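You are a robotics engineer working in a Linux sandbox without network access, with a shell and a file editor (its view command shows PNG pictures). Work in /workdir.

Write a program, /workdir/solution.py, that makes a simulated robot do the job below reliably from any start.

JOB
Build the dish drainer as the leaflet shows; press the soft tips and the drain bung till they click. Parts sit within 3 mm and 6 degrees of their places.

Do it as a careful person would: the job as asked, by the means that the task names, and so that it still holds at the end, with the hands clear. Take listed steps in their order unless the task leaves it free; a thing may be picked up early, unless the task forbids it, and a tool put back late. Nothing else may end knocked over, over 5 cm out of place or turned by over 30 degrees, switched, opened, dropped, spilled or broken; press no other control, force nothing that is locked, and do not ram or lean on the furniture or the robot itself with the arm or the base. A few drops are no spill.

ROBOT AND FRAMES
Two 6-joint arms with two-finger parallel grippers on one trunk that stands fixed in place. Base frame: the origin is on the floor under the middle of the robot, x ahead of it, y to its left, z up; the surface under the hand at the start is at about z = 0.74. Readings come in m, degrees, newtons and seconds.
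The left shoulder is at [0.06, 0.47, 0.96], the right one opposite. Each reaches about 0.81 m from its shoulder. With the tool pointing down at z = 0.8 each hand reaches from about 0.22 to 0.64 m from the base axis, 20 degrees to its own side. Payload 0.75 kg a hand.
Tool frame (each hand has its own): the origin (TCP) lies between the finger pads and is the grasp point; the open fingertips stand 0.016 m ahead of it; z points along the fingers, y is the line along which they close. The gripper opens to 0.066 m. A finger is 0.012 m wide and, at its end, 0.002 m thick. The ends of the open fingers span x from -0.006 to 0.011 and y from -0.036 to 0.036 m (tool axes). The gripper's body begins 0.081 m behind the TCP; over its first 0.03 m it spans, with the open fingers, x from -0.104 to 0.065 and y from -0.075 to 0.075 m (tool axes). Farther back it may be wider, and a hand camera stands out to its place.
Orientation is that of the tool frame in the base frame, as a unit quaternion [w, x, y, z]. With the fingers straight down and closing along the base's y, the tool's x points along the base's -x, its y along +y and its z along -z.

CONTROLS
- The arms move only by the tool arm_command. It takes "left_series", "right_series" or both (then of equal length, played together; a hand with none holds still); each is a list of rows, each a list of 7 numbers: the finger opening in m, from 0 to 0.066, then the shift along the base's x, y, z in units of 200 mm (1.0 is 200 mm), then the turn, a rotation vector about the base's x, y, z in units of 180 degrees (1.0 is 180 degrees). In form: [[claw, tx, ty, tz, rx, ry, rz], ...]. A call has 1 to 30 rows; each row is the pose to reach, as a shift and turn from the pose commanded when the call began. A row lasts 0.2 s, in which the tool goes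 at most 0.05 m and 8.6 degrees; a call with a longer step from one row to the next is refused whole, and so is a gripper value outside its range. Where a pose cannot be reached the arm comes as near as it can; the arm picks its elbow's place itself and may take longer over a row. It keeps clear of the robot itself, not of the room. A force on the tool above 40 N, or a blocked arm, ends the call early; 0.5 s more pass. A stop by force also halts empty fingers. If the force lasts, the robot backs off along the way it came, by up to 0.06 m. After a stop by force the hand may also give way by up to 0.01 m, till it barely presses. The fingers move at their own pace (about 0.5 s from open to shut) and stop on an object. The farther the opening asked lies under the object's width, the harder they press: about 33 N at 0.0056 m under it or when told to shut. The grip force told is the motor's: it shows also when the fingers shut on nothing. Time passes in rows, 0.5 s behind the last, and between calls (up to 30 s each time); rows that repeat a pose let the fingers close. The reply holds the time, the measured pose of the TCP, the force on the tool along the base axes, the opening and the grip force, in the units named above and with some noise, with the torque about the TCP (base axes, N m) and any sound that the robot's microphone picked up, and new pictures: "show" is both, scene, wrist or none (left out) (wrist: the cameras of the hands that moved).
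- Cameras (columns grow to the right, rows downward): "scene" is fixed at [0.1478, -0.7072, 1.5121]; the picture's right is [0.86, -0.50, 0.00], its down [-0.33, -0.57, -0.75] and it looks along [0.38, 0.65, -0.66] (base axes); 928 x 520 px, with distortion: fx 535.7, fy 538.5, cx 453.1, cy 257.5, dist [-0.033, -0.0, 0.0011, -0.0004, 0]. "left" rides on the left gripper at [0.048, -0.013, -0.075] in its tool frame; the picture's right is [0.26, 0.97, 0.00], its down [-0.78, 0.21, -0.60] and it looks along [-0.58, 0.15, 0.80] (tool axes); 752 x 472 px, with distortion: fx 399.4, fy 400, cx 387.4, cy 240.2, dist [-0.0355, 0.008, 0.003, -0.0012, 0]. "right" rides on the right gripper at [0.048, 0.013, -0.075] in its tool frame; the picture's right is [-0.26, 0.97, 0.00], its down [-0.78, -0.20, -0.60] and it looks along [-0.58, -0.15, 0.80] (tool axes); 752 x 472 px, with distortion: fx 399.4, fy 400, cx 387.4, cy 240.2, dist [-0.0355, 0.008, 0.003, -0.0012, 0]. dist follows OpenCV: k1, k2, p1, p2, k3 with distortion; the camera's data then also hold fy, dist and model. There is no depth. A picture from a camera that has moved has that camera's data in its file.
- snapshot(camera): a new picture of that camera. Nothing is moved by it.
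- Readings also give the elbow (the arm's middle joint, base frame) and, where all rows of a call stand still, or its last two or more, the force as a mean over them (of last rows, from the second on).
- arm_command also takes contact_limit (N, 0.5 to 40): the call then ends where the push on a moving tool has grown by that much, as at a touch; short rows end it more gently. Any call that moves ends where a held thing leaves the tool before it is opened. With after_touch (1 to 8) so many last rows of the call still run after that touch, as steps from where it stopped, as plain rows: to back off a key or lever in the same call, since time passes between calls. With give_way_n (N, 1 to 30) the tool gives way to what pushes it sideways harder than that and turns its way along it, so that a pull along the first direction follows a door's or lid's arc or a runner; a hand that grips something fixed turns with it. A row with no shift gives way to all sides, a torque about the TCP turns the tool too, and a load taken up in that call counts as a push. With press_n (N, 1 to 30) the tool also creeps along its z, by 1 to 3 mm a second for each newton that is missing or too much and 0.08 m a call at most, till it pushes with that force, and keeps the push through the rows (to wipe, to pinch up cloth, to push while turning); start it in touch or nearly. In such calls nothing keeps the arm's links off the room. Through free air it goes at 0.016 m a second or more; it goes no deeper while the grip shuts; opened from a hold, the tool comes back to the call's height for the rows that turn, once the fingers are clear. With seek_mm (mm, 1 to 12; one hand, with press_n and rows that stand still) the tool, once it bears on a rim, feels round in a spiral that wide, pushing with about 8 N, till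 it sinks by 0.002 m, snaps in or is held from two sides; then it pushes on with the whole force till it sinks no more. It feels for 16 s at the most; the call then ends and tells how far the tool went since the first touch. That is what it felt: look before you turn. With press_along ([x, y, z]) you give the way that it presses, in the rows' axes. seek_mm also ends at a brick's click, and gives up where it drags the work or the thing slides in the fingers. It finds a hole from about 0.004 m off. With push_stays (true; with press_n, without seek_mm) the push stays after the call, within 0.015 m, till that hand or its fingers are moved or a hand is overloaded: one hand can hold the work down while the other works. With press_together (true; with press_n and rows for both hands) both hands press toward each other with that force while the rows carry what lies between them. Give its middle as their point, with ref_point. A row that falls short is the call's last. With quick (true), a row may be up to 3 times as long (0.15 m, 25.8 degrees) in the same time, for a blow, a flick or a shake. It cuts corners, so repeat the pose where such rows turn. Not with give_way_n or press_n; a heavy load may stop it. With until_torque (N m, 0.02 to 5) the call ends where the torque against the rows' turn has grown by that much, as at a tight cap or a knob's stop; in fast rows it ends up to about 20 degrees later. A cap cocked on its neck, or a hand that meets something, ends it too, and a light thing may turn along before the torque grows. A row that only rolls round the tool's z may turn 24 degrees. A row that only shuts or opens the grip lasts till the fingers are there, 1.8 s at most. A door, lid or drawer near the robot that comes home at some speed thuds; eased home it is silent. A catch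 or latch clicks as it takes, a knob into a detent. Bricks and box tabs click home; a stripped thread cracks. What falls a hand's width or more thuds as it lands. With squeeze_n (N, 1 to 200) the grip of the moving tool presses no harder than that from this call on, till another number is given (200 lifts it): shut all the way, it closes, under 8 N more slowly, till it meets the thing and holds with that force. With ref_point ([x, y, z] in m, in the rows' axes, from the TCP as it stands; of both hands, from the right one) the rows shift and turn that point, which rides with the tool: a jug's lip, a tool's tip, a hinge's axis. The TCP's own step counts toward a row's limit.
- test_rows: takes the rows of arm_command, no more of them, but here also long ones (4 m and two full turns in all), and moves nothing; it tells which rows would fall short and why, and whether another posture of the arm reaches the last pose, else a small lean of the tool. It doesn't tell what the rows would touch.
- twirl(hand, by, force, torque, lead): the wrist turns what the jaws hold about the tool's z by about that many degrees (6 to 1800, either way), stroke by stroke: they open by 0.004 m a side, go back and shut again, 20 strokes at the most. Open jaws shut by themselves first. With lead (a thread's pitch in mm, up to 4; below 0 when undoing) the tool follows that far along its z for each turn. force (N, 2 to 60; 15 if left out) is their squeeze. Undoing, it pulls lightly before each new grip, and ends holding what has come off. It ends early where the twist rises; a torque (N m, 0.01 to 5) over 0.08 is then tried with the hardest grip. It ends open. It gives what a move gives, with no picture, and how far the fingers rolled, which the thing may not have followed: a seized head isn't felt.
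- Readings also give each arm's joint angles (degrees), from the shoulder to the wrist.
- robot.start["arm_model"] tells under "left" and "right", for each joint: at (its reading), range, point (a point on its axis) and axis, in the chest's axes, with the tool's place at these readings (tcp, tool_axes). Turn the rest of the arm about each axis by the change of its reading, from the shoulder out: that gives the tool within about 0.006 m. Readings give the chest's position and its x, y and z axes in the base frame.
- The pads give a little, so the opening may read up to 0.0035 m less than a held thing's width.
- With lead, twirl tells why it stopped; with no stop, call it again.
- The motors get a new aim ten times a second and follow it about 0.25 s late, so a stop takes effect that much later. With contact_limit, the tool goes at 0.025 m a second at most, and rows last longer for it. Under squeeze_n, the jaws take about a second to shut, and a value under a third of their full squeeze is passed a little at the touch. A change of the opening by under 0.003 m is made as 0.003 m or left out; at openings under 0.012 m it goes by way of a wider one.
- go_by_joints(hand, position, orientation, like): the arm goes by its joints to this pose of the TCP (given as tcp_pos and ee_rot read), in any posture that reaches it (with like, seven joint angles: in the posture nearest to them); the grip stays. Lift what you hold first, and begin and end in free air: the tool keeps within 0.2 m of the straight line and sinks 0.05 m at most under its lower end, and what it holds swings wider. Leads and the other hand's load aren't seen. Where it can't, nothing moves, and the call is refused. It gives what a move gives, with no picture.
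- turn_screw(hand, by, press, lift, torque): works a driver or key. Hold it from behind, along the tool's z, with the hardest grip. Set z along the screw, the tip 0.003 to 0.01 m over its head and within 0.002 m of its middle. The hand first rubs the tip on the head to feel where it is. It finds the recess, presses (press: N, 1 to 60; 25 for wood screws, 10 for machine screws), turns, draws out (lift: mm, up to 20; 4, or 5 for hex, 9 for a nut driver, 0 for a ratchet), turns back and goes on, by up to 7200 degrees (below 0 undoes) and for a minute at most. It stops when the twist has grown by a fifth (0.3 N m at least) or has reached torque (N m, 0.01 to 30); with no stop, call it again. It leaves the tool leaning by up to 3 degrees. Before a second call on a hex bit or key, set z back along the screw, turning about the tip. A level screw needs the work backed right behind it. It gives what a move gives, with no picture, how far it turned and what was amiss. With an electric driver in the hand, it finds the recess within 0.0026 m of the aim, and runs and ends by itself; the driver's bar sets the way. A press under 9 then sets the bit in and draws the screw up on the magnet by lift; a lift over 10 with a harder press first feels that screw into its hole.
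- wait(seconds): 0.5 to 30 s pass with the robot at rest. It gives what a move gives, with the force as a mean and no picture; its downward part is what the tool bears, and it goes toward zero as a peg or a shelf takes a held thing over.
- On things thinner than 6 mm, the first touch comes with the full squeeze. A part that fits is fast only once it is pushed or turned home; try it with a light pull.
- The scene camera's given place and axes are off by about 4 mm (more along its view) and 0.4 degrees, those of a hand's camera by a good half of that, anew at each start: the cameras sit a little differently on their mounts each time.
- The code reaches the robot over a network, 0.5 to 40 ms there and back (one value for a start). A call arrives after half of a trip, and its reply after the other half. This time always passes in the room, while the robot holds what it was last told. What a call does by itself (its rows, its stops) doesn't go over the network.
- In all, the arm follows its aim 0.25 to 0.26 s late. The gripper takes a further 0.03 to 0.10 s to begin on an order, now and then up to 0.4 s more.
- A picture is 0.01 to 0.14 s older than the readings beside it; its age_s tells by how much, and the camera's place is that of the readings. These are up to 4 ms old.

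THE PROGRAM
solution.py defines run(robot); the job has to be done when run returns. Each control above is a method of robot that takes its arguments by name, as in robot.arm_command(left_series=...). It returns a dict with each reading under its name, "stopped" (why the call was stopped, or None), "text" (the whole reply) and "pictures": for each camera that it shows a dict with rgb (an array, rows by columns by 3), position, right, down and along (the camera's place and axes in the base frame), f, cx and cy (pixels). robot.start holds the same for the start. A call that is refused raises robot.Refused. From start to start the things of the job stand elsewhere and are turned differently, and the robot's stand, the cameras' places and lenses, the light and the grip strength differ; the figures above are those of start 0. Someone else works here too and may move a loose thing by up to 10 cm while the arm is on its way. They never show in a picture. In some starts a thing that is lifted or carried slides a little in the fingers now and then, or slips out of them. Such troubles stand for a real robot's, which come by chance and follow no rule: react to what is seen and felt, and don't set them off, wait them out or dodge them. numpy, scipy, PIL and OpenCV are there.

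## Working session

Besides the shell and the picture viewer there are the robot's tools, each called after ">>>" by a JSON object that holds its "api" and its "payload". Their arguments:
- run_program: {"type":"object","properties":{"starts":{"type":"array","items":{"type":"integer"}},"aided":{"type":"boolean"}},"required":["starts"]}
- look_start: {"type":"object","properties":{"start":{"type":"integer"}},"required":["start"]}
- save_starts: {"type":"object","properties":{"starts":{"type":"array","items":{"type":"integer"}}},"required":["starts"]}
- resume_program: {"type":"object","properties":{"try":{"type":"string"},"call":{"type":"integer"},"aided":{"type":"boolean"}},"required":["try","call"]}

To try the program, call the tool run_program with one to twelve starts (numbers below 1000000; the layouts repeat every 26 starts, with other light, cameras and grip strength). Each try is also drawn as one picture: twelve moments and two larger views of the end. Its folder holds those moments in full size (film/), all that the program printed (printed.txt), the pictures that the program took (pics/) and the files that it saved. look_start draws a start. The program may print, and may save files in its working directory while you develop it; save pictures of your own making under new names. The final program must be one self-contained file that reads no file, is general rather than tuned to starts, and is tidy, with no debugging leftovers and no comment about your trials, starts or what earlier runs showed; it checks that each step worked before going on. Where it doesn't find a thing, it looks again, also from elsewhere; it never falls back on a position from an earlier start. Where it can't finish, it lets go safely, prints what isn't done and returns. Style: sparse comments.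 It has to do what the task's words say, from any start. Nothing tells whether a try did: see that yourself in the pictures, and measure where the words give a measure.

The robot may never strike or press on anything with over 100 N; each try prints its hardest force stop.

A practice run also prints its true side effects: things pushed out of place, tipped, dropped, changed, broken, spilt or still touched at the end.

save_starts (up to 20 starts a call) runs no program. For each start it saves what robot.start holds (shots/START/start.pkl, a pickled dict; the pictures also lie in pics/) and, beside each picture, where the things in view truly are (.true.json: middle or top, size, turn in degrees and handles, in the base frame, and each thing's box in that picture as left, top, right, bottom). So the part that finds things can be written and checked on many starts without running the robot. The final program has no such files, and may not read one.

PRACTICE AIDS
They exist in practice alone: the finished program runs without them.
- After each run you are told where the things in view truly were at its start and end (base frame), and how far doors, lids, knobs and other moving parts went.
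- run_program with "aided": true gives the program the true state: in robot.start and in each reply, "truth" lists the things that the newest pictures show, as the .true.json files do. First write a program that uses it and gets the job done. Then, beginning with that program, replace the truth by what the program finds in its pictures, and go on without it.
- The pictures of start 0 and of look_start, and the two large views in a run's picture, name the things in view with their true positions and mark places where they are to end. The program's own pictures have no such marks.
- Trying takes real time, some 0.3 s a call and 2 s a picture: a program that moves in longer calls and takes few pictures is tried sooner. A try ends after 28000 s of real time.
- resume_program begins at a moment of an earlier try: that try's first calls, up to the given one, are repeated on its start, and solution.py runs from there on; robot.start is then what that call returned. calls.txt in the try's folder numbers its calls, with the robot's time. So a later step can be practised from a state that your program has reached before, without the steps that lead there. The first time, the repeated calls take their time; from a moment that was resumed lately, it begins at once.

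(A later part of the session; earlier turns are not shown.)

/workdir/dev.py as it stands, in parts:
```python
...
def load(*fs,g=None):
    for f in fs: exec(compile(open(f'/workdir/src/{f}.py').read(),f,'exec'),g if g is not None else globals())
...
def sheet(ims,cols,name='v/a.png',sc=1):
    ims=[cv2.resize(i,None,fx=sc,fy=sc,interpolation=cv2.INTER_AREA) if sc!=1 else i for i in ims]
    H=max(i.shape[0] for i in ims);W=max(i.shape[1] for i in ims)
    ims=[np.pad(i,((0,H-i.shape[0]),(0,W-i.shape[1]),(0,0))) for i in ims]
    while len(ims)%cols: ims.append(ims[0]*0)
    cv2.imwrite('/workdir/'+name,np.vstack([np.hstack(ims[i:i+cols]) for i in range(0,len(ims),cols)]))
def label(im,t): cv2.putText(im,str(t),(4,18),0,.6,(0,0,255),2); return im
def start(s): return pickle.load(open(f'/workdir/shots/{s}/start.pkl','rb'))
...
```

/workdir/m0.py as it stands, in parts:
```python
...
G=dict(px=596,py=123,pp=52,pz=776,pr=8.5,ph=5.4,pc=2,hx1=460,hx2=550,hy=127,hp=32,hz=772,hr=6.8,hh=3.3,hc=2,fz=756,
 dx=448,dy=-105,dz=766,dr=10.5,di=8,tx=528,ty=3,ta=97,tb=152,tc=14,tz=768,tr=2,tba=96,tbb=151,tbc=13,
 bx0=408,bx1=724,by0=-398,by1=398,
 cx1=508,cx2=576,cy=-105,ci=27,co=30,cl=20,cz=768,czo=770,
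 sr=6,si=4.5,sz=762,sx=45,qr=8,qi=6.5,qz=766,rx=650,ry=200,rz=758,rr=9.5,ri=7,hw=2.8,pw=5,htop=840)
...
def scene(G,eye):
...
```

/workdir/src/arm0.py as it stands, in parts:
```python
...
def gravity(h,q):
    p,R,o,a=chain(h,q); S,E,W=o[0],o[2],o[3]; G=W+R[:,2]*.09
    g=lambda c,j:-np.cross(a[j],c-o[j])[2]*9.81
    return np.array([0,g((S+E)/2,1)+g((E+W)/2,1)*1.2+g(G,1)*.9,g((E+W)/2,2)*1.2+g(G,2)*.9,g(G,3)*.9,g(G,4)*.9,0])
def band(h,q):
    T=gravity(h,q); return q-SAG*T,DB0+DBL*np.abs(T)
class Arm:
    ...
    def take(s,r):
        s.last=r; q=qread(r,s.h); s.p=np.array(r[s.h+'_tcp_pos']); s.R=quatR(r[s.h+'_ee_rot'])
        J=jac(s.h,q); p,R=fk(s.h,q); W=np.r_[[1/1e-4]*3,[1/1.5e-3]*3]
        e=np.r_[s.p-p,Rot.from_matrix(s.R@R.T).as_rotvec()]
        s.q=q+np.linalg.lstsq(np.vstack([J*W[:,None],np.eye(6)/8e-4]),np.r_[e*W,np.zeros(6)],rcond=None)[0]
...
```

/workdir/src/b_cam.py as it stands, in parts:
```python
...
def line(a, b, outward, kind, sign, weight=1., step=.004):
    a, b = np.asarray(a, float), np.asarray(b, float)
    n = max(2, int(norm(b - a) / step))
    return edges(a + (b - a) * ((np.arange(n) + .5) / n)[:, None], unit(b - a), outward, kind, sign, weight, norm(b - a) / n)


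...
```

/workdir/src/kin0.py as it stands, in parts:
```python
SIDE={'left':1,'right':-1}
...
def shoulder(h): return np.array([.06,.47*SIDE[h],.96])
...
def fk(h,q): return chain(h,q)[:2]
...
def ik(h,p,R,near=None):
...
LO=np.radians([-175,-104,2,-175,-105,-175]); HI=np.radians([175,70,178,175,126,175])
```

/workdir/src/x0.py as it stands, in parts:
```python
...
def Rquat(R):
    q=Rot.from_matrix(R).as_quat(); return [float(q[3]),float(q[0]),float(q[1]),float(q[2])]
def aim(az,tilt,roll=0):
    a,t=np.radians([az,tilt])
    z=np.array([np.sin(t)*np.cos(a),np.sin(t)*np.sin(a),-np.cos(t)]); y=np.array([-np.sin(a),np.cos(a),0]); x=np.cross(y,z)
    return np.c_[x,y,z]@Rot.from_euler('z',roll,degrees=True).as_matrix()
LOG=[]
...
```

```bash
cd /workdir; cat solution.py | sed -n 60,140p; cat t9.py t13.py; python3 -c "
import pickle;G=pickle.load(open('G.pkl','rb'));print({k:round(float(v),2) for k,v in G.items()})"
```

```text
    if abs(c)>1: return None
    b=np.arccos(c); u=np.arctan2(r,d[2])-np.arctan2(L3*np.sin(b),L2+L3*c)
    q=[np.arctan2(d[1],d[0]),u-A2,b+A2]
    M=(rz(q[0])@ry(q[1]+q[2])).T@R
    s=np.array([np.arctan2(M[1,2],M[0,2]),np.arccos(np.clip(M[2,2],-1,1)),np.arctan2(M[2,1],-M[2,0])])
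    wrap=lambda a:(a+np.pi)%(2*np.pi)-np.pi
    t=wrap(np.array([s[0]+np.pi,-s[1],s[2]+np.pi]))
    if near is not None and np.abs(t-near[3:]).sum()<np.abs(s-near[3:]).sum(): s=t
    return np.r_[q,s]
LO=np.radians([-175,-104,2,-175,-105,-175]); HI=np.radians([175,70,178,175,126,175])
SAG=np.radians([0,.15,.10,.6,.35,0]); DB0=np.radians([.14,.50,.45,.15,.26,.14]); DBL=np.radians([0,.07,.01,0,0,0])
def gravity(h,q):
    p,R,o,a=chain(h,q); S,E,W=o[0],o[2],o[3]; G=W+R[:,2]*.09
    g=lambda c,j:-np.cross(a[j],c-o[j])[2]*9.81
    return np.array([0,g((S+E)/2,1)+g((E+W)/2,1)*1.2+g(G,1)*.9,g((E+W)/2,2)*1.2+g(G,2)*.9,g(G,3)*.9,g(G,4)*.9,0])
def band(h,q):
    T=gravity(h,q); return q-SAG*T,DB0+DBL*np.abs(T)
class Arm:
    def __init__(s,robot,h):
        s.r,s.h=robot,h; s.w=.066; s.take(robot.start); s.qc=band(h,s.q)[0]
    def take(s,r):
        s.last=r; q=qread(r,s.h); s.p=np.array(r[s.h+'_tcp_pos']); s.R=quatR(r[s.h+'_ee_rot'])
        J=jac(s.h,q); p,R=fk(s.h,q); W=np.r_[[1/1e-4]*3,[1/1.5e-3]*3]
        e=np.r_[s.p-p,Rot.from_matrix(s.R@R.T).as_rotvec()]
        s.q=q+np.linalg.lstsq(np.vstack([J*W[:,None],np.eye(6)/8e-4]),np.r_[e*W,np.zeros(6)],rcond=None)[0]
    def send(s,cmds,**k):
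        p0,R0=fk(s.h,s.qc); rows=[]
        for c in cmds:
            p,R=fk(s.h,c); rows.append([float(v) for v in (s.w,*((p-p0)/.2),*(Rot.from_matrix(R@R0.T).as_rotvec()/np.pi))])
        q0=s.q; r=s.r.arm_command(**{s.h+'_series':rows},**k); s.qc=cmds[-1]; s.take(r)
        LOG.append(dict(r,hand=s.h,qc=s.qc.copy(),q=s.q.copy()))
        return r
    def go(s,qt,step=1.,**k):
        p0,R0=fk(s.h,s.q); p1,R1=fk(s.h,qt); d=qt-s.q
        mid,db=band(s.h,qt); sg=np.clip(d/np.radians(.05),-1,1); goal=mid+db*sg
        n=1
        while True:
            cm=[s.qc+(goal-s.qc)*i/n for i in range(n+1)]; P=[fk(s.h,c) for c in cm]
            if all(np.linalg.norm(a[0]-b[0])<.045*step and Rot.from_matrix(a[1]@b[1].T).magnitude()<.145*step for a,b in zip(P,P[1:])): break
            n+=1
        cm=cm[1:]; q0=s.q
        while len(cm)>30: s.send(cm[:30]); cm=cm[30:]
        r=s.send(cm,**k)
        mid,db=band(s.h,s.q); mv=np.abs(s.q-q0)>np.radians(.3)
        est=np.where(mv,mid+db*np.sign(s.q-q0),np.clip(s.qc,mid-db,mid+db))
        s.qc=s.qc+.5*(est-s.qc)
        return r
def run(robot):
    np.set_printoptions(precision=2,suppress=True,linewidth=170)
    f=open('log.txt','w'); P=lambda *a:print(*a,file=f,flush=True)
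    h='left'; a=Arm(robot,h); A={'right':Arm(robot,'right')}
    A['right'].go(ik('right',np.array([.36,-.4,1.05]),aim(0,0)))
    R=aim(-35,45); p=np.array([.6,.07,.98])
    a.go(ik(h,p+[0,0,.04],R)); 
    for k in range(3):
        a.go(ik(h,p+[0,0,.03],R)); a.go(ik(h,p,R)); P('move',(a.p-p)*1e3,np.degrees(a.q))
        for i in range(4):
            if k==1: a.send([a.qc])
            else: a.take(robot.wait(seconds=.5))
            P('  ',(a.p-p)*1e3,np.degrees(a.q))
    for d in (.0002,.002):
        for i in range(8):
            pc,Rc=fk(h,a.qc); p0=a.p; a.send([ik(h,pc-[0,0,d],Rc)]*(1 if i<4 else 4)); P('step',d,(a.p-p0)*1e3,np.degrees(a.q))
    # press closed fingers on the table
    for p,R in((np.array([.36,.25,.78]),aim(-30,0)),(np.array([.69,.17,.79]),aim(-30,40))):
        a.w=0; a.go(ik(h,p+[0,0,.15],R)); a.go(ik(h,p+[0,0,.07],R)); a.go(ik(h,p,R)); pc,Rc=fk(h,a.qc)
        for i in range(1,15):
            r=a.send([ik(h,pc-[0,0,.006*i],Rc)]*3); P('press',i*6,(a.p-p)*1e3,np.degrees(a.qc-a.q),r[h+'_mean force'],r['stopped'])
            if r['stopped']: P(r['text'][:300]); break
        for i in range(2): a.send([a.qc]); P('after',(a.p-p)*1e3)
        a.go(ik(h,p+[0,0,.02],R)); P('up',(a.p-p)*1e3);a.go(ik(h,p,R)); P('up',(a.p-p)*1e3)
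        pc,Rc=fk(h,a.qc); q0=a.qc
        r=a.send([ik(h,pc-[0,0,.005*i],Rc) for i in range(1,13)],contact_limit=4); P('touch',(a.p-p)*1e3,r['stopped'],r[h+'_wrist_force'],r['time']); P(r['text'][:200])
        a.qc=q0; a.send([ik(h,pc+[0,0,.05],Rc)]); P('up50',(a.p-p)*1e3)
        a.qc=band(h,a.q)[0]
        for i in range(3): a.go(ik(h,p+[0,0,.02-.02*i],R)); P('go',(a.p-p)*1e3)
        r=a.send([a.qc]*10,press_n=15,press_along=[0,0,-1]); P('press_n',(a.p-p)*1e3,r['stopped'],r[h+'_mean force'],r['time']); P(r['text'][:300])
        a.send([a.qc]*3); P('after',(a.p-p)*1e3,a.last[h+'_mean force'])
        pc,Rc=fk(h,a.qc); a.send([ik(h,pc+[0,0,.04],Rc),ik(h,pc+[0,0,.08],Rc)]); P('up80',(a.p-p)*1e3); a.qc=band(h,a.q)[0]
        a.go(ik(h,p+[0,0,.15],R))
    pickle.dump(LOG,open('log.pkl','wb'))
from dev import *
from scipy.optimize import least_squares
def mount(h):
    s=1 if h=='left' else -1
    return np.array([.0477,-.0126*s,-.0748]),nearest_rotation(np.array([[.256*s,-.7757,-.5769],[.9667,.2053*s,.1529*s],[0,-.5968,.8024]]))
def fingers(t,w):
    E=[]
    for s in(1,-1):
        m=np.array([1,s,1]); o=np.array([0,s*w/2,0])
        P=lambda *v:np.array(v)*MM*m+o
        a=P(t[0],t[1],t[2]); b=P(t[3],t[4],-36)
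        E.append(line(a+(b-a)*.03,a+(b-a)*(.8 if w>.05 else .6),[1,s,1],LIT,1,step=.0012))
        if w>.05 or w>.015:
            a=P(t[5],0,t[2]); b=P(t[6],t[7],-40)
            E.append(line(a+(b-a)*.03,a+(b-a)*.8,[-1,-s*.3,0],LIT,1,step=.0012))
            if w>.05: E.append(line(P(t[5]+1,0,t[2]),P(t[0]-1,0,t[2]),[0,-s,.3],LIT,1,step=.0006))
    return np.vstack(E)
t=np.array([9.1,2,15,19.5,23.4,-.7,-20,5.3])
cams=[]
for s in range(26):
    d=start(s)
    for h in('left','right'):
        v=[(Picture(d['pictures'][h]),d[h+'_width'])]
        if s in(0,3,18):
            L=[r for r in pickle.load(open(f'runs/006_start{s}/log.pkl','rb')) if r.get('pictures') and r['hand']==h]
            v+=[(Picture(r['pictures'][h]),r[h+'_width']) for r in L[:12] if r[h+'_width']>.01]
        cams.append((h,v))
X=np.zeros((len(cams),6))
def setp(i,x):
    h,v=cams[i]; p,R=mount(h)
    for pic,w in v: pic.p=p+x[:3]*MM; pic.R=turn(x[3:]*DEG)@R
for it,reach in enumerate((30,25,20,14,10,6,4,3,3,2,2)):
    H=np.zeros((8,8));g=np.zeros(8);B=[];rs=[]
    for i,(h,v) in enumerate(cams):
        setp(i,X[i]); Js=[];r=[];W=[]
        for pic,w in v:
            E=fingers(t,w); ok=pic.shows(E[:,:3]); uv,n,k,_=match(pic,E[ok],reach,.06)
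            P=E[ok,:3]; S=shift_rows(pic,P,n); rr=((uv-pic.project(P))*n).sum(1)
            Jt=[]
            for j in range(8):
                E2=fingers(t+np.eye(8)[j]*1e-4,w)
                Jt.append(((E2[ok,:3]-P)*S).sum(1)*1e4 if len(E2)==len(E) else 0*rr)
            Js.append(np.c_[np.array(Jt).T,-S*MM,-np.cross(P-pic.p,S)*DEG]); r.append(rr); W.append(k/(1+(rr/(.2*reach))**2)*3); rs.append(rr[k>0])
        J=np.vstack(Js);r=np.concatenate(r);W=np.concatenate(W); A=J.T@(J*W[:,None]); b=J.T@(W*r)
        pr=np.diag([1/1.8**2]*3+[1/.2**2]*3); C=np.linalg.inv(A[8:,8:]+pr); bx=b[8:]-pr@X[i]
        H+=A[:8,:8]-A[:8,8:]@C@A[8:,:8]; g+=b[:8]-A[:8,8:]@C@bx; B.append((C,bx,A[8:,:8]))
    dt=np.linalg.solve(H+np.eye(8)*.05,g); t=t+dt
    for i,(C,bx,A) in enumerate(B): X[i]+=C@(bx-A@dt)
    print(reach,t,np.median(np.abs(np.concatenate(rs))))
print(X.mean(0),X.std(0)); print(X[0::2].mean(0),X[1::2].mean(0)); print(X[:8])
ims=[]
for i,k in((0,0),(0,2),(0,3),(7,0),(9,0),(21,0)):
    setp(i,X[i]); pic,w=cams[i][1][k]; ims.append(draw(pic,fingers(t,w)))
sheet(ims,3,sc=.75)
from m0 import *
Rot=Rotation
exec(open('src/kin0.py').read()); LOG=[]; exec(open('src/arm0.py').read())
from scipy.optimize import least_squares
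V=pickle.load(open('V.pkl','rb'))
def run(s,h,use,show=False):
    U=[v for v in V if v['s']==s and v['h']==h and v['share']>.7]; sh=np.array([.05,.05,0])*(s==18); mp,mR=mount(h)
    for v in U:
        v['T']=gravity(h,v['q']); mid,db=band(h,v['q']); v['fr']=np.clip((v['qc']-mid)/db,-1,1); v['L']=np.linalg.cholesky(np.linalg.inv(np.linalg.inv(v['info']+np.eye(6))+np.diag([.0002**2]*3+[.0005**2]*3))).T
    def res(x,raw=False):
        X=x.reshape(-1,6); out=[]
        for v in U:
            q=v['q']; dq=X[1]+X[2]*v['T']*use[0]+X[3]*v['fr']*use[1]+X[4]*np.tanh(v['T']/.05)*use[2]+X[5]*q*use[3]+use[4]*(X[6]*np.sin(q)+X[7]*np.cos(q))
            p,R=fk(h,q+dq*DEG); Rb=turn(X[8,3:]*DEG*use[5]); p=shoulder(h)+Rb@(p-shoulder(h))+X[8,:3]*MM*use[5]; R=Rb@R
            cp=p+R@(mp+X[0,:3]*MM); cR=R@turn(X[0,3:]*DEG)@mR
            e=np.r_[v['p']+sh-cp,turn_of(v['R']@cR.T)]
            out.append(e*np.r_[[1e3]*3,[1/DEG]*3] if raw else v['L']@e)
        return np.array(out) if raw else np.r_[np.ravel(out),x*.1]
    r=least_squares(res,np.zeros(54),loss='soft_l1',f_scale=2); e=res(r.x,True)
    print(s,h,use,len(U),'cost %.0f'%r.cost,np.median(abs(e),0)*1.48)
    if show: print(r.x.reshape(-1,6)[[0,1]+[i+2 for i in range(4) if use[i]]+[6,7]*use[4]+[8]*use[5]])
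    return U,e
if __name__=='__main__':
  for use in([0]*6,[1,0,0,0,0,0],[1,1,0,0,0,0],[1,0,1,0,0,0],[1,0,0,1,0,0],[1,0,0,0,1,0],[1,0,0,0,0,1]):
    for s,h in((0,'left'),(0,'right'),(3,'left')): run(s,h,use)
  for s,h in((0,'left'),(0,'right'),(3,'left')): run(s,h,[1,1,1,0,0,0],True)
{'px': 596.12, 'py': 123.04, 'pp': 51.98, 'pz': 778.4, 'pr': 8.94, 'ph': 4.88, 'pc': 1.6, 'hx1': 461.11, 'hx2': 551.09, 'hy': 128.03, 'hp': 31.99, 'hz': 774.39, 'hr': 6.9, 'hh': 2.91, 'hc': 1.57, 'fz': 759.01, 'dx': 451.03, 'dy': -104.97, 'dz': 764.86, 'dr': 10.42, 'di': 5.91, 'tx': 528.03, 'ty': 3.0, 'ta': 96.23, 'tb': 151.14, 'tc': 12.79, 'tz': 770.67, 'tr': -0.49, 'tba': 98.77, 'tbb': 151.19, 'tbc': 17.4, 'bx0': 408.62, 'bx1': 727.52, 'by0': -395.95, 'by1': 402.15, 'cx1': 510.12, 'cx2': 580.15, 'cy': -105.03, 'ci': 26.65, 'co': 30.52, 'cl': 19.8, 'cz': 767.47, 'czo': 770.12, 'sr': 7.06, 'si': 4.5, 'sz': 766.32, 'sx': 44.98, 'qr': 9.14, 'qi': 6.5, 'qz': 768.21, 'rx': 653.03, 'ry': 202.98, 'rz': 759.11, 'rr': 10.04, 'ri': 5.99, 'hw': 2.85, 'pw': 4.76, 'htop': 841.44}
```

View /workdir/start0/pics/000_scene.png

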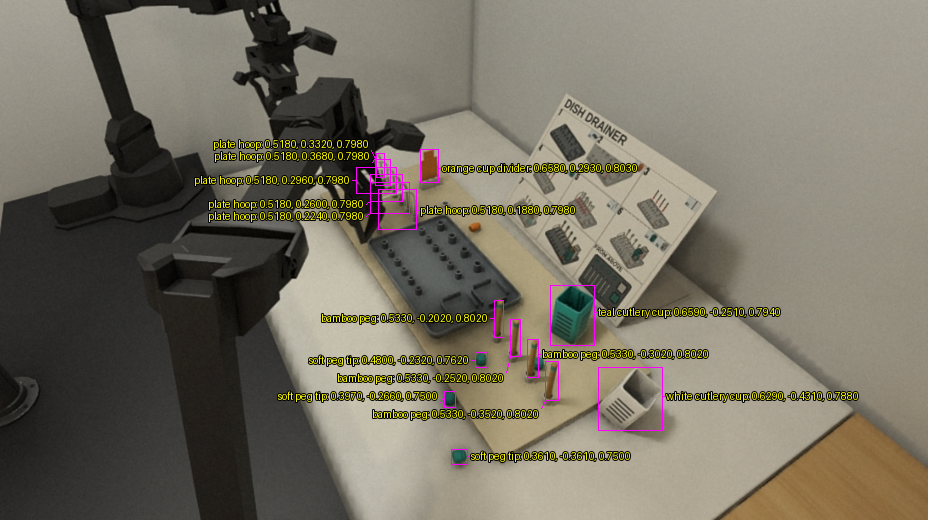

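```bash
cd /workdir; cat runs/007_start1/log.txt | cut -c1-170 | head -75
```

```text
move [ 0.3  0.  -0.2] [-36.86  38.62  58.22   1.89  38.4   -2.71]
   [ 0.3  0.2 -1.4] [-36.84  38.63  58.42   1.88  38.2   -2.71]
   [ 0.2  0.2 -2. ] [-36.83  38.64  58.48   1.8   38.19  -2.71]
   [ 0.2  0.3 -2.5] [-36.83  38.68  58.48   1.8   38.19  -2.71]
   [ 0.   0.7 -3. ] [-36.81  38.68  58.55   1.8   38.23  -2.71]
move [1.3 0.7 1.3] [-36.84  38.5   58.28   2.32  38.18  -3.32]
   [1.  0.8 0.4] [-36.86  38.49  58.45   2.39  38.03  -3.31]
   [0.9 0.8 0. ] [-36.87  38.49  58.52   2.39  38.    -3.31]
   [ 0.9  0.4 -0.4] [-36.89  38.55  58.49   2.39  37.99  -3.32]
   [ 0.8  0.3 -0.7] [-36.9   38.56  58.5    2.39  37.99  -3.32]
move [-1.1 -0.4  1. ] [-37.03  38.26  58.74   2.28  38.02  -3.01]
   [-0.9 -0.6 -0.7] [-37.03  38.39  58.8    2.28  37.9   -3.  ]
   [-0.9 -0.5 -1.2] [-37.03  38.42  58.81   2.3   37.91  -3.  ]
   [-0.9 -0.5 -1.7] [-37.03  38.43  58.87   2.3   37.87  -3.  ]
   [-0.9 -0.4 -2.2] [-37.02  38.46  58.89   2.3   37.87  -3.  ]
step 0.0002 [ 0.3 -0.1 -0.2] [-37.01  38.51  58.87   2.3   37.78  -3.  ]
step 0.0002 [ 0.   0.1 -0.4] [-37.01  38.51  58.93   2.3   37.74  -3.  ]
step 0.0002 [0.1 0.2 0. ] [-36.99  38.5   58.97   2.3   37.68  -2.99]
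step 0.0002 [ 0.   0.  -0.3] [-36.99  38.52  58.98   2.3   37.68  -2.99]
step 0.0002 [-0.1  0.3 -0.6] [-36.97  38.51  59.1    2.31  37.6   -2.99]
step 0.0002 [ 0.   0.  -0.4] [-36.97  38.54  59.11   2.31  37.59  -2.99]
step 0.0002 [ 0.1  0.  -0.5] [-36.97  38.57  59.17   2.31  37.48  -2.99]
step 0.0002 [-0.1  0.1 -0.7] [-36.96  38.6   59.21   2.3   37.49  -3.01]
step 0.002 [ 0.2 -0.1 -0.7] [-36.96  38.61  59.39   2.31  37.19  -2.99]
step 0.002 [ 0.1 -0.1 -1.5] [-36.96  38.63  59.68   2.3   36.77  -3.  ]
step 0.002 [ 0.1  0.5 -1.4] [-36.91  38.61  60.     2.3   36.41  -3.01]
step 0.002 [-0.1  0.2 -2.2] [-36.9   38.68  60.29   2.29  36.1   -2.99]
step 0.002 [ 0.1  0.1 -0.5] [-36.88  38.68  60.42   2.29  35.9   -3.  ]
step 0.002 [ 0.1 -0.2 -2.7] [-36.89  38.82  60.7    2.29  35.48  -3.01]
step 0.002 [ 0.   0.  -2.1] [-36.89  38.92  60.91   2.3   35.21  -3.01]
step 0.002 [-0.1  0.2 -2.5] [-36.89  39.    61.23   2.38  34.83  -3.03]
press 6 [-2.7  0.8 -7.5] [ 0.22 -0.1  -0.16 -0.2   0.11  0.31] [2.54, -2.02, 4.91] None
press 12 [ -2.6   0.9 -14. ] [ 0.2  -0.17 -0.15 -0.21  0.17  0.31] [1.37, -1.42, 5.24] None
press 18 [ -3.2   1.2 -20. ] [ 0.22 -0.15 -0.19 -0.21  0.05  0.32] [0.87, -1.69, 5.0] None
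press 24 [ -2.9   0.9 -23.4] [ 0.22  0.25 -0.2  -0.21 -0.19  0.32] [-0.05, -0.25, 13.36] None
press 30 [ -2.7   0.9 -23.5] [ 0.21  1.19 -0.26 -0.21 -1.    0.32] [-5.95, 3.98, 28.96] None
press 36 [ -1.9   2.3 -23.1] [ 0.03  2.21 -0.31 -0.42 -2.02  0.15] [-10.81, 8.24, 36.62] stopped in row 3 (left hand): the force on the tool passed its limit at 44 N (the
time: 48.6
left_tcp_pos: [0.3581, 0.2523, 0.7569]
left_ee_rot: [0.001, 0.259, 0.966, 0.001]
left_wrist_force: [-1.3, 1.5, 0.2]
left_mean force: [-10.81, 8.24, 36.62]
left_ft_torque: [0.14, 0.07, -0.08]
left_width: 0.0
left_grip_force: 0.1
left_joint angles: [36.3, 27.5, 0.0, 116.2, -0.3, 36.2, 6.4]

after [ -2.    2.2 -23.1]
after [ -1.9   2.2 -23.1]
up [ 3.  -1.4 38.6]
up [ 0.  -2.4 11.4]
touch [ -0.5  -2.2 -23.3] stopped in row 9 (left hand): the force on the tool changed by as much as was asked; the commanded pose now lies on the row's line, as far along
time: 54.2
left_tcp_pos: [0.3595, 0.2478, 0.7567]
left_ee_rot: [0.005, 0.259, 0.966, -0.003]
left_wrist_force: [-3.0, 2.4, 1.8]
left_ft_torque: [-0.16, -0.25, -0.06]
left_width: 0.0
left_grip_force: 0
up50 [-5.3  1.7 16.6]
go [ 4.4 -3.1 28.1]
go [ 1.9 -1.5  5.9]
go [ -1.2  -1.2 -19.2]
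press_n [ -0.4  -1.3 -23.5] None [-10.31, 6.78, 19.6] 59.8
time: 59.8
left_tcp_pos: [0.3596, 0.2487, 0.7565]
left_ee_rot: [0.001, 0.259, 0.966, -0.002]
left_wrist_force: [-10.5, 8.0, 22.2]
left_mean force: [-10.31, 6.78, 19.6]
left_ft_torque: [0.37, 0.51, -0.02]
left_width: 0.0
left_grip_force: 0.1
left_joint angles: [36.3, 27.9, 0.0, 115.5, 0.3, 36.5, 5.9]
after [ -0.4  -1.3 -23.5] [-11.35, 7.86, 23.38]
up80 [-2.8  0.7 36.7]
```

```bash
cd /workdir; python3 - <<'E'
import pickle,json
d=pickle.load(open('shots/0/start.pkl','rb'))
print([k for k in d]); print(d['arm_model']['right']); print({k:v for k,v in d['pictures']['left'].items() if k!='rgb'})
L=pickle.load(open('runs/007_start1/log.pkl','rb')); print(L[5]['text']); print(list(L[5]))
t=json.load(open('shots/0/pics/000_scene.true.json')) if False else None
import glob
f=glob.glob('shots/0/**/*scene.true.json',recursive=True); t=json.load(open(f[0])); print(str(t)[:1500])
E
```

```text
['stopped', 'text', 'time', 'left_tcp_pos', 'left_ee_rot', 'left_wrist_force', 'left_ft_torque', 'left_width', 'left_grip_force', 'left_joint angles', 'left_elbow', 'right_tcp_pos', 'right_ee_rot', 'right_wrist_force', 'right_ft_torque', 'right_width', 'right_grip_force', 'right_joint angles', 'right_elbow', 'chest position', 'chest axes', 'pictures', 'arm_model']
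{'at': [52.92, 21.79, 0.0, 66.77, 0.03, 92.13, 52.66], 'range': [[-175.0, 175.0], [-104.0, 70.0], [0.0, 0.0], [2.0, 178.0], [-175.0, 175.0], [-105.0, 126.0], [-175.0, 175.0]], 'point': [[0.06, -0.47, -0.0481], [0.06, -0.47, 0.0], [0.06, -0.47, 0.0], [0.1605, -0.3371, 0.2565], [0.281, -0.1775, 0.2615], [0.3413, -0.0978, 0.264], [0.3405, -0.0988, 0.1593]], 'axis': [[0.0, 0.0, 1.0], [-0.7978, 0.6029, 0.0], [0.0, 0.0, 0.0], [-0.7978, 0.6029, 0.0], [0.6027, 0.7976, 0.0252], [-0.7978, 0.6029, 0.0005], [-0.0076, -0.0093, -0.9999]], 'slides': [False, False, False, False, False, False, False], 'tcp': [0.3398, -0.0997, 0.0643], 'tool_axes': [[-1.0, -0.0037, 0.0069], [-0.0038, 1.0, -0.0093], [-0.0068, -0.0093, -0.9999]]}
{'position': array([0.2612, 0.1595, 1.1548]), 'right': array([-0.2563,  0.9666,  0.0098]), 'down': array([0.7784, 0.2004, 0.5949]), 'along': array([ 0.5731,  0.1601, -0.8037]), 'f': 399.4, 'cx': 387.4, 'cy': 240.2, 'fy': 400.0, 'dist': array([-0.0355,  0.008 ,  0.003 , -0.0012,  0.    ]), 'model': 'radial', 'age_s': 0.027}
time: 11.8
left_tcp_pos: [0.6013, 0.0707, 0.9813]
left_ee_rot: [0.366, 0.275, 0.882, -0.114]
left_wrist_force: [4.1, -2.3, 5.1]
left_ft_torque: [0.15, 0.31, 0.03]
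left_width: 0.0661
left_grip_force: 0.0
left_joint angles: [36.9, 38.5, 0.0, 58.3, -2.3, 38.2, 3.3]
left_elbow: [0.2469, 0.3299, 1.158]
right_tcp_pos: [0.3579, -0.3998, 1.0494]
right_ee_rot: [-0.003, 0.0, 1.0, 0.003]
right_wrist_force: [6.4, 0.3, 0.7]
right_ft_torque: [0.1, -0.16, 0.01]
right_width: 0.0661
right_grip_force: 0.1
right_joint angles: [13.0, -9.8, 0.0, 103.0, 0.4, 87.1, 13.0]
right_elbow: [0.067, -0.468, 1.2661]
left joints allow a turn about the tool's z of: [180.0, -170.0]
chest position: [-0.0, 0.0001, 0.96]
chest axes: [[1.0, 0.0, 0.0], [0.0, 1.0, 0.0], [0.0, 0.0, 1.0]]
['stopped', 'text', 'time', 'left_tcp_pos', 'left_ee_rot', 'left_wrist_force', 'left_ft_torque', 'left_width', 'left_grip_force', 'left_joint angles', 'left_elbow', 'right_tcp_pos', 'right_ee_rot', 'right_wrist_force', 'right_ft_torque', 'right_width', 'right_grip_force', 'right_joint angles', 'right_elbow', "left joints allow a turn about the tool's z of", 'chest position', 'chest axes', 'pictures', 'hand', 'qc', 'q']
{'time_s': 0.0, 'things': [{'name': 'plate hoop', 'centre': [0.518, 0.368, 0.798], 'size': [0.006, 0.097, 0.091], 'yaw': -90.0, 'tilt': 0, 'foot_top_z': [0.752, 0.843], 'box': [376, 153, 384, 177]}, {'name': 'plate hoop', 'centre': [0.518, 0.332, 0.798], 'size': [0.006, 0.097, 0.091], 'yaw': -90.0, 'tilt': 0, 'foot_top_z': [0.752, 0.843], 'box': [375, 159, 390, 185]}, {'name': 'plate hoop', 'centre': [0.518, 0.296, 0.798], 'size': [0.006, 0.097, 0.091], 'yaw': -90.0, 'tilt': 0, 'foot_top_z': [0.752, 0.843], 'box': [356, 167, 396, 193]}, {'name': 'plate hoop', 'centre': [0.518, 0.26, 0.798], 'size': [0.006, 0.097, 0.091], 'yaw': -90.0, 'tilt': 0, 'foot_top_z': [0.752, 0.843], 'box': [370, 174, 402, 201]}, {'name': 'plate hoop', 'centre': [0.518, 0.224, 0.798], 'size': [0.006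, 0.097, 0.091], 'yaw': -90.0, 'tilt': 0, 'foot_top_z': [0.752, 0.843], 'box': [370, 182, 409, 213]}, {'name': 'plate hoop', 'centre': [0.518, 0.188, 0.798], 'size': [0.006, 0.097, 0.091], 'yaw': -90.0, 'tilt': 0, 'foot_top_z': [0.752, 0.843], 'box': [378, 189, 416, 229]}, {'name': 'bamboo peg', 'centre': [0.533, -0.202, 0.802], 'size': [0.01, 0.01, 0.1], 'yaw': 90.0, 'tilt': 0, 'foot_top_z': [0.752, 0.852], 'box': [494, 300, 503, 337]}, {'name': 'bamboo peg', 'centre': [0.533, -0.252, 0.802], 'size': [0.01, 0.01, 0.1], 'yaw': 90.0, 'tilt': 0, 'foot_top_z': [0.752, 0.852], 'box': [510, 319, 520, 356]}, {'name': 'bamboo peg', 'centre': [0.533, -0.302, 0.802], 'size': [0.01, 0.01, 0.1], 'yaw': 90.0, 'tilt': 0
```

```bash
cd /workdir; cat src/x0.py src/kin0.py src/arm0.py > solution.py; cat >> solution.py <<'E'
def run(robot):
    rng=np.random.default_rng(1); H=('left','right'); A={h:Arm(robot,h) for h in H}; D=[]
    def rec(r,kind,cm=None):
        for a in A.values(): a.take(r)
        D.append(dict(kind=kind,t=r['time'],cm=cm,q={h:A[h].q.copy() for h in H},F={h:r[h+'_wrist_force'] for h in H},stopped=r['stopped'],text=r['text'][:200]))
    def send(cm):
        ser={}
        for h in H:
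            p0,R0=fk(h,A[h].qc); rows=[]
            for c in cm[h]:
                p,R=fk(h,c); rows.append([float(v) for v in (.066,*((p-p0)/.2),*(Rot.from_matrix(R@R0.T).as_rotvec()/np.pi))])
            ser[h+'_series']=rows; A[h].qc=cm[h][-1]
        rec(robot.arm_command(**ser),'rows',cm)
    def sync(h,q):
        p,R=fk(h,q); r=robot.go_by_joints(hand=h,position=[float(v) for v in p],orientation=Rquat(R)); A[h].qc=q; rec(r,'sync '+h,q)
    rec(robot.start,'start')
    def pose(h):
        s=SIDE[h]
        while True:
            az=-s*rng.uniform(10,40); r=rng.uniform(.38,.68); p=shoulder(h)*[1,1,0]+[r*np.cos(np.radians(az)),r*np.sin(np.radians(az)),rng.uniform(.93,1.0)]
            q=ik(h,p,aim(az+rng.uniform(-40,40),rng.uniform(10,55),rng.uniform(-40,40)))
            if q is not None and p[1]*s>.14 and p[0]<.66 and (q>LO+.1).all() and (q<HI-.05).all() and q[2]>.5 and q[4]>.3 and abs(q[3])<1.4: return q
    for h in H: sync(h,pose(h))
    for i in range(3): rec(robot.wait(seconds=2),'wait')
    for i in range(14):
        g={h:pose(h) for h in H}; n=int(max(np.abs(g[h]-A[h].qc).max() for h in H)/np.radians(3))+1; n=min(n,28)
        try: send({h:[A[h].qc+(g[h]-A[h].qc)*min(1,k/n) for k in range(1,n+1+i%3)] for h in H})
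        except robot.Refused as e: print(e); break
        if i%2: 
            for t in (.5,1,3,8): rec(robot.wait(seconds=t),'wait')
        for k in range(7):
            cm={}; n=rng.integers(1,5); rel=rng.random()<.5
            for h in H:
                mid,db=band(h,A[h].q); e=mid+db*rng.uniform(-1.8,1.8,6); cm[h]=[e]*n+[mid+np.clip(e-mid,-db,db)*0+(e-mid-np.clip(e-mid,-db,db))]*int(rel)
            send(cm)
        if i==7:
            for h in H: sync(h,A[h].qc)
    pickle.dump(D,open('sys.pkl','wb'))
E
```

```text
(no output)
```

>>> {"api": "run_program", "payload": {"starts": [1,2]}}

```text
start 1: the program ran to its end; ended at 305 s after 147 calls; force stops 0; side effects: none; picture: runs/008_start1/film.png
truly, at the start (base frame, m): plate hoop middle [0.518, 0.368, 0.798], turned -90.0 degrees; plate hoop middle [0.518, 0.332, 0.798], turned -90.0 degrees; plate hoop middle [0.518, 0.296, 0.798], turned -90.0 degrees; plate hoop middle [0.518, 0.26, 0.798], turned -90.0 degrees; plate hoop middle [0.518, 0.224, 0.798], turned -90.0 degrees; plate hoop middle [0.518, 0.188, 0.798], turned -90.0 degrees; bamboo peg middle [0.533, -0.202, 0.802], turned 90.0 degrees; bamboo peg middle [0.533, -0.252, 0.802], turned 90.0 degrees; bamboo peg middle [0.533, -0.302, 0.802], turned 90.0 degrees; bamboo peg middle [0.533, -0.352, 0.802], turned 90.0 degrees; white cutlery cup middle [0.602, -0.207, 0.794], turned 165.0 degrees; teal cutlery cup middle [0.723, -0.378, 0.794], turned 86.0 degrees; orange cup divider middle [0.658, 0.293, 0.803], turned -90.0 degrees; soft peg tip middle [0.376, -0.312, 0.751], turned -54.0 degrees; soft peg tip middle [0.485, -0.204, 0.762], turned -37.0 degrees; soft peg tip middle [0.497, -0.395, 0.762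], turned 104.0 degrees
truly, at the end (base frame, m): plate hoop middle [0.518, 0.368, 0.798], turned -90.0 degrees; plate hoop middle [0.518, 0.332, 0.798], turned -90.0 degrees; plate hoop middle [0.518, 0.296, 0.798], turned -90.0 degrees; plate hoop middle [0.518, 0.26, 0.798], turned -90.0 degrees; plate hoop middle [0.518, 0.224, 0.798], turned -90.0 degrees; plate hoop middle [0.518, 0.188, 0.798], turned -90.0 degrees; bamboo peg middle [0.533, -0.202, 0.802], turned 90.0 degrees; bamboo peg middle [0.533, -0.252, 0.802], turned 90.0 degrees; bamboo peg middle [0.533, -0.302, 0.802], turned 90.0 degrees; bamboo peg middle [0.533, -0.352, 0.802], turned 90.0 degrees; white cutlery cup middle [0.602, -0.207, 0.794], turned 165.0 degrees; teal cutlery cup middle [0.723, -0.378, 0.794], turned 86.0 degrees; orange cup divider middle [0.658, 0.293, 0.803], turned -90.0 degrees; soft peg tip middle [0.376, -0.312, 0.751], turned -54.0 degrees; soft peg tip middle [0.497, -0.395, 0.762], turned 104.0 degrees; soft peg tip middle [0.379, -0.062, 0.751], turned 140.0 degrees

start 2: the program ran to its end; ended at 306 s after 147 calls; force stops 0; side effects: none; picture: runs/008_start2/film.png
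truly, at the start (base frame, m): plate hoop middle [0.518, 0.368, 0.798], turned -90.0 degrees; plate hoop middle [0.518, 0.332, 0.798], turned -90.0 degrees; plate hoop middle [0.518, 0.296, 0.798], turned -90.0 degrees; plate hoop middle [0.518, 0.26, 0.798], turned -90.0 degrees; plate hoop middle [0.518, 0.224, 0.798], turned -90.0 degrees; plate hoop middle [0.518, 0.188, 0.798], turned -90.0 degrees; bamboo peg middle [0.533, -0.202, 0.802], turned 90.0 degrees; bamboo peg middle [0.533, -0.252, 0.802], turned 90.0 degrees; bamboo peg middle [0.533, -0.302, 0.802], turned 90.0 degrees; bamboo peg middle [0.533, -0.352, 0.802], turned 90.0 degrees; white cutlery cup middle [0.599, -0.213, 0.794], turned 127.0 degrees; teal cutlery cup middle [0.711, -0.349, 0.794], turned 149.0 degrees; orange cup divider middle [0.658, 0.293, 0.803], turned -90.0 degrees; soft peg tip middle [0.492, -0.238, 0.762], turned -104.0 degrees; soft peg tip middle [0.396, -0.254, 0.75], turned -18.0 degrees; soft peg tip middle [0.397, -0.167, 0.75], turned -115.0 degrees
truly, at the end (base frame, m): plate hoop middle [0.518, 0.368, 0.798], turned -90.0 degrees; plate hoop middle [0.518, 0.332, 0.798], turned -90.0 degrees; plate hoop middle [0.518, 0.296, 0.798], turned -90.0 degrees; plate hoop middle [0.518, 0.26, 0.798], turned -90.0 degrees; plate hoop middle [0.518, 0.224, 0.798], turned -90.0 degrees; plate hoop middle [0.518, 0.188, 0.798], turned -90.0 degrees; bamboo peg middle [0.533, -0.202, 0.802], turned 90.0 degrees; bamboo peg middle [0.533, -0.252, 0.802], turned 90.0 degrees; bamboo peg middle [0.533, -0.302, 0.802], turned 90.0 degrees; bamboo peg middle [0.533, -0.352, 0.802], turned 90.0 degrees; white cutlery cup middle [0.599, -0.213, 0.794], turned 127.0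 degrees; teal cutlery cup middle [0.711, -0.349, 0.794], turned 149.0 degrees; orange cup divider middle [0.658, 0.293, 0.803], turned -90.0 degrees; soft peg tip middle [0.492, -0.238, 0.762], turned -104.0 degrees; soft peg tip middle [0.396, -0.254, 0.75], turned -18.0 degrees; soft peg tip middle [0.397, -0.167, 0.75], turned -115.0 degrees
```

```bash
cd /workdir; cat > t15.py <<'E'
from dev import *
Rot=Rotation
exec(open('src/kin0.py').read()); LOG=[]; exec(open('src/arm0.py').read())
for s in (1,2):
    D=pickle.load(open(f'runs/008_start{s}/sys.pkl','rb')); qc={}
    for i,d in enumerate(D):
        if d['kind'].startswith('sync'): qc[d['kind'][5:]]=d['cm']
        if d['kind']=='rows': qc={h:d['cm'][h][-1] for h in d['cm']}
        if s==1 and (i<8 or 13<i<24 or 80<i<90) and 'left' in qc: print(i,d['kind'],d['t'],np.degrees(qc['left']-d['q']['left']),gravity('left',d['q']['left'])[1:5],d['text'][:60].replace('\n',' ') if 'sync' in d['kind'] else '')
E
python3 t15.py
```

```text
1 sync left 2.3 [ 0.03 -0.36  0.41 -0.6  -0.87  0.34] [7.71 4.36 0.39 0.1 ] time: 2.3 left_tcp_pos: [0.4713, 0.1825, 0.9666] left_ee_rot
2 sync right 4.3 [ 0.03 -0.37  0.23 -0.59 -0.53  0.35] [7.7  4.36 0.38 0.1 ] time: 4.3 left_tcp_pos: [0.4717, 0.183, 0.9655] left_ee_rot:
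3 wait 6.8 [ 0.   -0.41  0.16 -0.6  -0.5   0.34] [7.71 4.35 0.38 0.1 ] 
4 wait 9.4 [ 0.01 -0.44  0.08 -0.56 -0.46  0.35] [7.7  4.35 0.38 0.1 ] 
5 wait 11.9 [ 0.   -0.48  0.03 -0.57 -0.43  0.34] [7.71 4.34 0.38 0.1 ] 
6 rows 18.0 [ 0.05 -2.2   0.11  0.14 -0.41 -0.21] [6.72 4.44 0.15 0.32] 
7 rows 19.0 [-0.08 -2.13 -0.23  0.2  -0.01 -0.34] [6.69 4.46 0.15 0.32] 
14 rows 31.0 [-0.22 -0.06 -1.35  0.64  0.19 -0.72] [11.17  4.88 -0.26  0.42] 
15 wait 32.0 [-0.22 -0.05 -1.33  0.63  0.22 -0.72] [11.17  4.88 -0.26  0.42] 
16 wait 33.5 [-0.21 -0.12 -1.19  0.62  0.14 -0.72] [11.18  4.88 -0.26  0.42] 
17 wait 37.0 [-0.17 -0.18 -1.02  0.55  0.13 -0.69] [11.19  4.88 -0.26  0.42] 
18 wait 45.6 [-0.15 -0.37 -0.7   0.55  0.06 -0.69] [11.2   4.88 -0.26  0.42] 
19 rows 46.7 [ 0.05 -1.62 -0.62  0.1   0.02 -0.  ] [11.2   4.88 -0.26  0.42] 
20 rows 47.5 [-0.   -2.55 -0.64  0.38 -0.12  0.04] [11.2   4.89 -0.26  0.42] 
21 rows 49.0 [-0.08 -1.42 -0.52 -0.04 -0.14  0.09] [11.24  4.88 -0.26  0.42] 
22 rows 49.7 [ 0.07 -2.31 -0.39 -0.1  -0.09  0.03] [11.24  4.87 -0.26  0.41] 
23 rows 50.9 [ 0.18 -0.62 -0.42  0.05  0.02  0.28] [11.24  4.87 -0.26  0.41] 
81 rows 174.0 [ 0.   -0.84 -0.25 -0.05 -0.2  -0.1 ] [5.65 4.33 0.07 0.19] 
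82 rows 175.2 [ 0.09  0.1  -0.12 -0.17 -0.1   0.32] [5.68 4.3  0.07 0.19] 
83 rows 176.1 [ 0.09 -1.65 -0.33 -0.1  -0.    0.12] [5.66 4.3  0.07 0.19] 
84 rows 177.5 [ 0.07 -0.67 -0.1  -0.14  0.08 -0.04] [5.66 4.3  0.07 0.18] 
85 rows 178.6 [-0.06 -0.88 -0.5  -0.03  0.06 -0.01] [5.65 4.29 0.07 0.18] 
86 sync left 179.3 [-0.05 -0.86 -0.49 -0.02 -0.05 -0.01] [5.65 4.29 0.07 0.18] time: 179.3 left_tcp_pos: [0.3534, 0.2294, 0.9572] left_ee_r
87 sync right 180.1 [-0.06 -0.88 -0.45 -0.03 -0.08 -0.01] [5.65 4.29 0.07 0.18] time: 180.1 left_tcp_pos: [0.3535, 0.2294, 0.9573] left_ee_r
88 rows 186.6 [-0.29 -1.81  0.2   0.64 -0.12 -0.52] [ 5.24  4.04 -0.24  0.17] 
89 rows 187.8 [ 0.02  0.14 -0.26  0.34  0.16 -0.56] [ 5.27  4.   -0.23  0.17] 
```

```bash
cd /workdir; cat > t16.py <<'E'
from dev import *
from scipy.optimize import least_squares
Rot=Rotation
exec(open('src/kin0.py').read()); LOG=[]; exec(open('src/arm0.py').read())
def data(s,h):
    D=pickle.load(open(f'runs/008_start{s}/sys.pkl','rb')); qc=None; S=[]
    for a,d in zip(D,D[1:]):
        if d['kind']=='sync '+h: qc=d['cm']; continue
        if qc is None: continue
        T=d['t']-a['t']; cm=[qc]+(list(d['cm'][h]) if d['kind']=='rows' else []); qc=cm[-1]
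        n=len(cm)-1; big=np.abs(cm[-1]-cm[0]).max()>.1
        S.append(dict(T=T,cm=np.degrees(cm),q0=np.degrees(a['q'][h]),q1=np.degrees(d['q'][h]),G=gravity(h,d['q'][h]),n=n,big=big))
    return S
def prep(S):
    N=60; U=np.zeros((len(S),N,6)); dt=np.zeros(len(S)); Q0=np.array([s['q0'] for s in S])
    for i,s in enumerate(S):
        n=s['n']; rt=max(.2,(s['T']-.55)/max(n,1)); t0=max(0,n*rt-1.2) if s['big'] else 0
        t=t0+(np.arange(N)+.5)*(s['T']-t0)/N; dt[i]=(s['T']-t0)/N
        for j in range(6): U[i,:,j]=np.interp(t-LAG,np.arange(n+1)*rt,s['cm'][:,j])
        if t0>0: Q0[i]=U[i,0]-np.sign(s['q1']-s['q0'])*1.
    return U,dt,Q0,np.array([s['q1'] for s in S]),np.array([s['G'] for s in S])
def sim(x,j,U,dt,Q0,G):
    q=Q0[:,j].copy(); db=x[0]+x[1]*np.abs(G[:,j]); b=x[2]+x[3]*G[:,j]
    a1=1-np.exp(-dt/np.exp(x[4])); a2=1-np.exp(-dt/np.exp(x[5]))
    for k in range(U.shape[1]):
        u=U[:,k,j]-q+b; c=np.clip(u,-db,db); q+=(u-c)*a1+c*a2
    return q
for LAG in (.15,):
  for s in(1,2):
    for h in('left','right'):
        S=data(s,h); U,dt,Q0,Q1,G=prep(S); big=np.array([a['big'] for a in S]); wait=np.array([a['n']==0 for a in S]); print(s,h)
        for j in range(6):
            x0=np.array([.3,0,0,0,-2,2.]); r=least_squares(lambda x:np.r_[(sim(x,j,U,dt,Q0,G)-Q1[:,j])/.03,(x-x0)*[.1,3,1,1,.3,.3]],x0,loss='soft_l1'); e=sim(r.x,j,U,dt,Q0,G)-Q1[:,j]
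            print(j,np.array2string(np.r_[r.x[:4],np.exp(r.x[4:])],precision=3),'rms big %.3f small %.3f wait %.3f'%(e[big].std(),e[~big&~wait].std(),e[wait].std()))
E
OMP_NUM_THREADS=1 python3 t16.py
```

```text
1 left
0 [ 0.175 -0.    -0.014 -0.     0.152 31.565] rms big 0.096 small 0.088 wait 0.033
1 [ 0.537  0.073  0.203  0.118  0.132 60.449] rms big 0.155 small 0.090 wait 0.032
2 [-0.59   0.248 -1.007  0.323  0.091  7.561] rms big 0.173 small 0.176 wait 0.079
3 [ 0.407 -0.147  0.008  0.95   0.07  43.431] rms big 0.143 small 0.230 wait 0.046
4 [ 0.284 -0.164  0.154 -0.153  0.198 23.544] rms big 0.205 small 0.161 wait 0.054
5 [  0.441  -0.      0.101  -0.      0.148 469.433] rms big 0.281 small 0.293 wait 0.063
1 right
0 [ 0.19   0.     0.052  0.     0.085 11.193] rms big 0.079 small 0.066 wait 0.059
1 [ 0.265  0.094  0.086  0.144  0.123 59.221] rms big 0.099 small 0.101 wait 0.047
2 [-0.499  0.232  0.035  0.074  0.124  9.775] rms big 0.166 small 0.149 wait 0.084
3 [  0.029   0.63   -0.071   1.197   0.136 407.068] rms big 0.214 small 0.257 wait 0.069
4 [ 0.205  0.159 -0.043  0.257  0.177 29.688] rms big 0.166 small 0.162 wait 0.048
5 [  0.555   0.      0.197   0.      0.106 908.233] rms big 0.344 small 0.301 wait 0.046
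2 left
0 [ 0.165 -0.     0.026 -0.     0.087 17.945] rms big 0.078 small 0.046 wait 0.018
1 [ 0.454  0.079  0.073  0.135  0.142 80.075] rms big 0.143 small 0.089 wait 0.039
2 [-0.29   0.164 -0.901  0.294  0.109  8.883] rms big 0.168 small 0.168 wait 0.078
3 [  0.57   -1.515  -0.038   0.641   0.077 130.034] rms big 0.265 small 0.204 wait 0.184
4 [  0.159  -0.049   0.033   0.311   0.23  207.587] rms big 0.151 small 0.164 wait 0.073
5 [  0.286   0.      0.183   0.      0.12  146.653] rms big 0.356 small 0.271 wait 0.285
2 right
0 [ 0.181  0.     0.042  0.     0.145 40.851] rms big 0.071 small 0.073 wait 0.038
1 [ 0.511  0.076  0.168  0.135  0.168 61.257] rms big 0.216 small 0.136 wait 0.158
2 [-2.07   0.586 -1.92   0.513  0.137 23.232] rms big 0.287 small 0.204 wait 0.220
3 [   0.206    0.586   -0.023    1.603    0.148 1295.255] rms big 0.298 small 0.281 wait 0.078
4 [  0.163   0.125   0.069   0.257   0.127 585.688] rms big 0.216 small 0.178 wait 0.193
5 [  0.681  -0.     -0.006  -0.      0.098 130.462] rms big 0.437 small 0.327 wait 0.076
```

```bash
cd /workdir; cat > t17.py <<'E'
exec(open('t16.py').read().split('for LAG')[0])
def plot(series,W=1400,H=150,lim=1.):
    im=np.full((H,W,3),255,np.uint8); cv2.line(im,(0,H//2),(W,H//2),(200,200,200))
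    for x,y,c in series: cv2.circle(im,(int(x*W),int(H/2-y/lim*H/2)),3,c,-1)
    cv2.rectangle(im,(0,0),(W-1,H-1),(0,0,0)); return im
ims=[]
for s,h in((1,'left'),(1,'right')):
  S=data(s,h); P=[]
  for j,lim in((0,.6),(1,3),(2,1.5),(3,1.5),(4,1),(5,1.2)):
    ser=[]
    for i,a in enumerate(S):
        d=a['q1'][j]-a['q0'][j]; cm=a['cm'][1:,j]
        if a['n']==0: continue
        e=(cm.max() if d>0 else cm.min())-a['q1'][j] if not a['big'] else cm[-1]-a['q1'][j]
        rel=not a['big'] and len(cm)>1 and cm[-1]!=cm[0]
        if rel: continue
        ser.append((i/len(S),e,(180,180,180) if abs(d)<.08 else ((0,0,255) if d>0 else (255,0,0)) if not a['big'] else ((0,160,255) if d>0 else (255,200,0))))
    P.append(label(plot(ser,700,lim=lim),f'j{j+1} {lim}'))
  ims.append(np.vstack(P))
sheet(ims,2)
E
python3 t17.py
```

```text
(no output)
```

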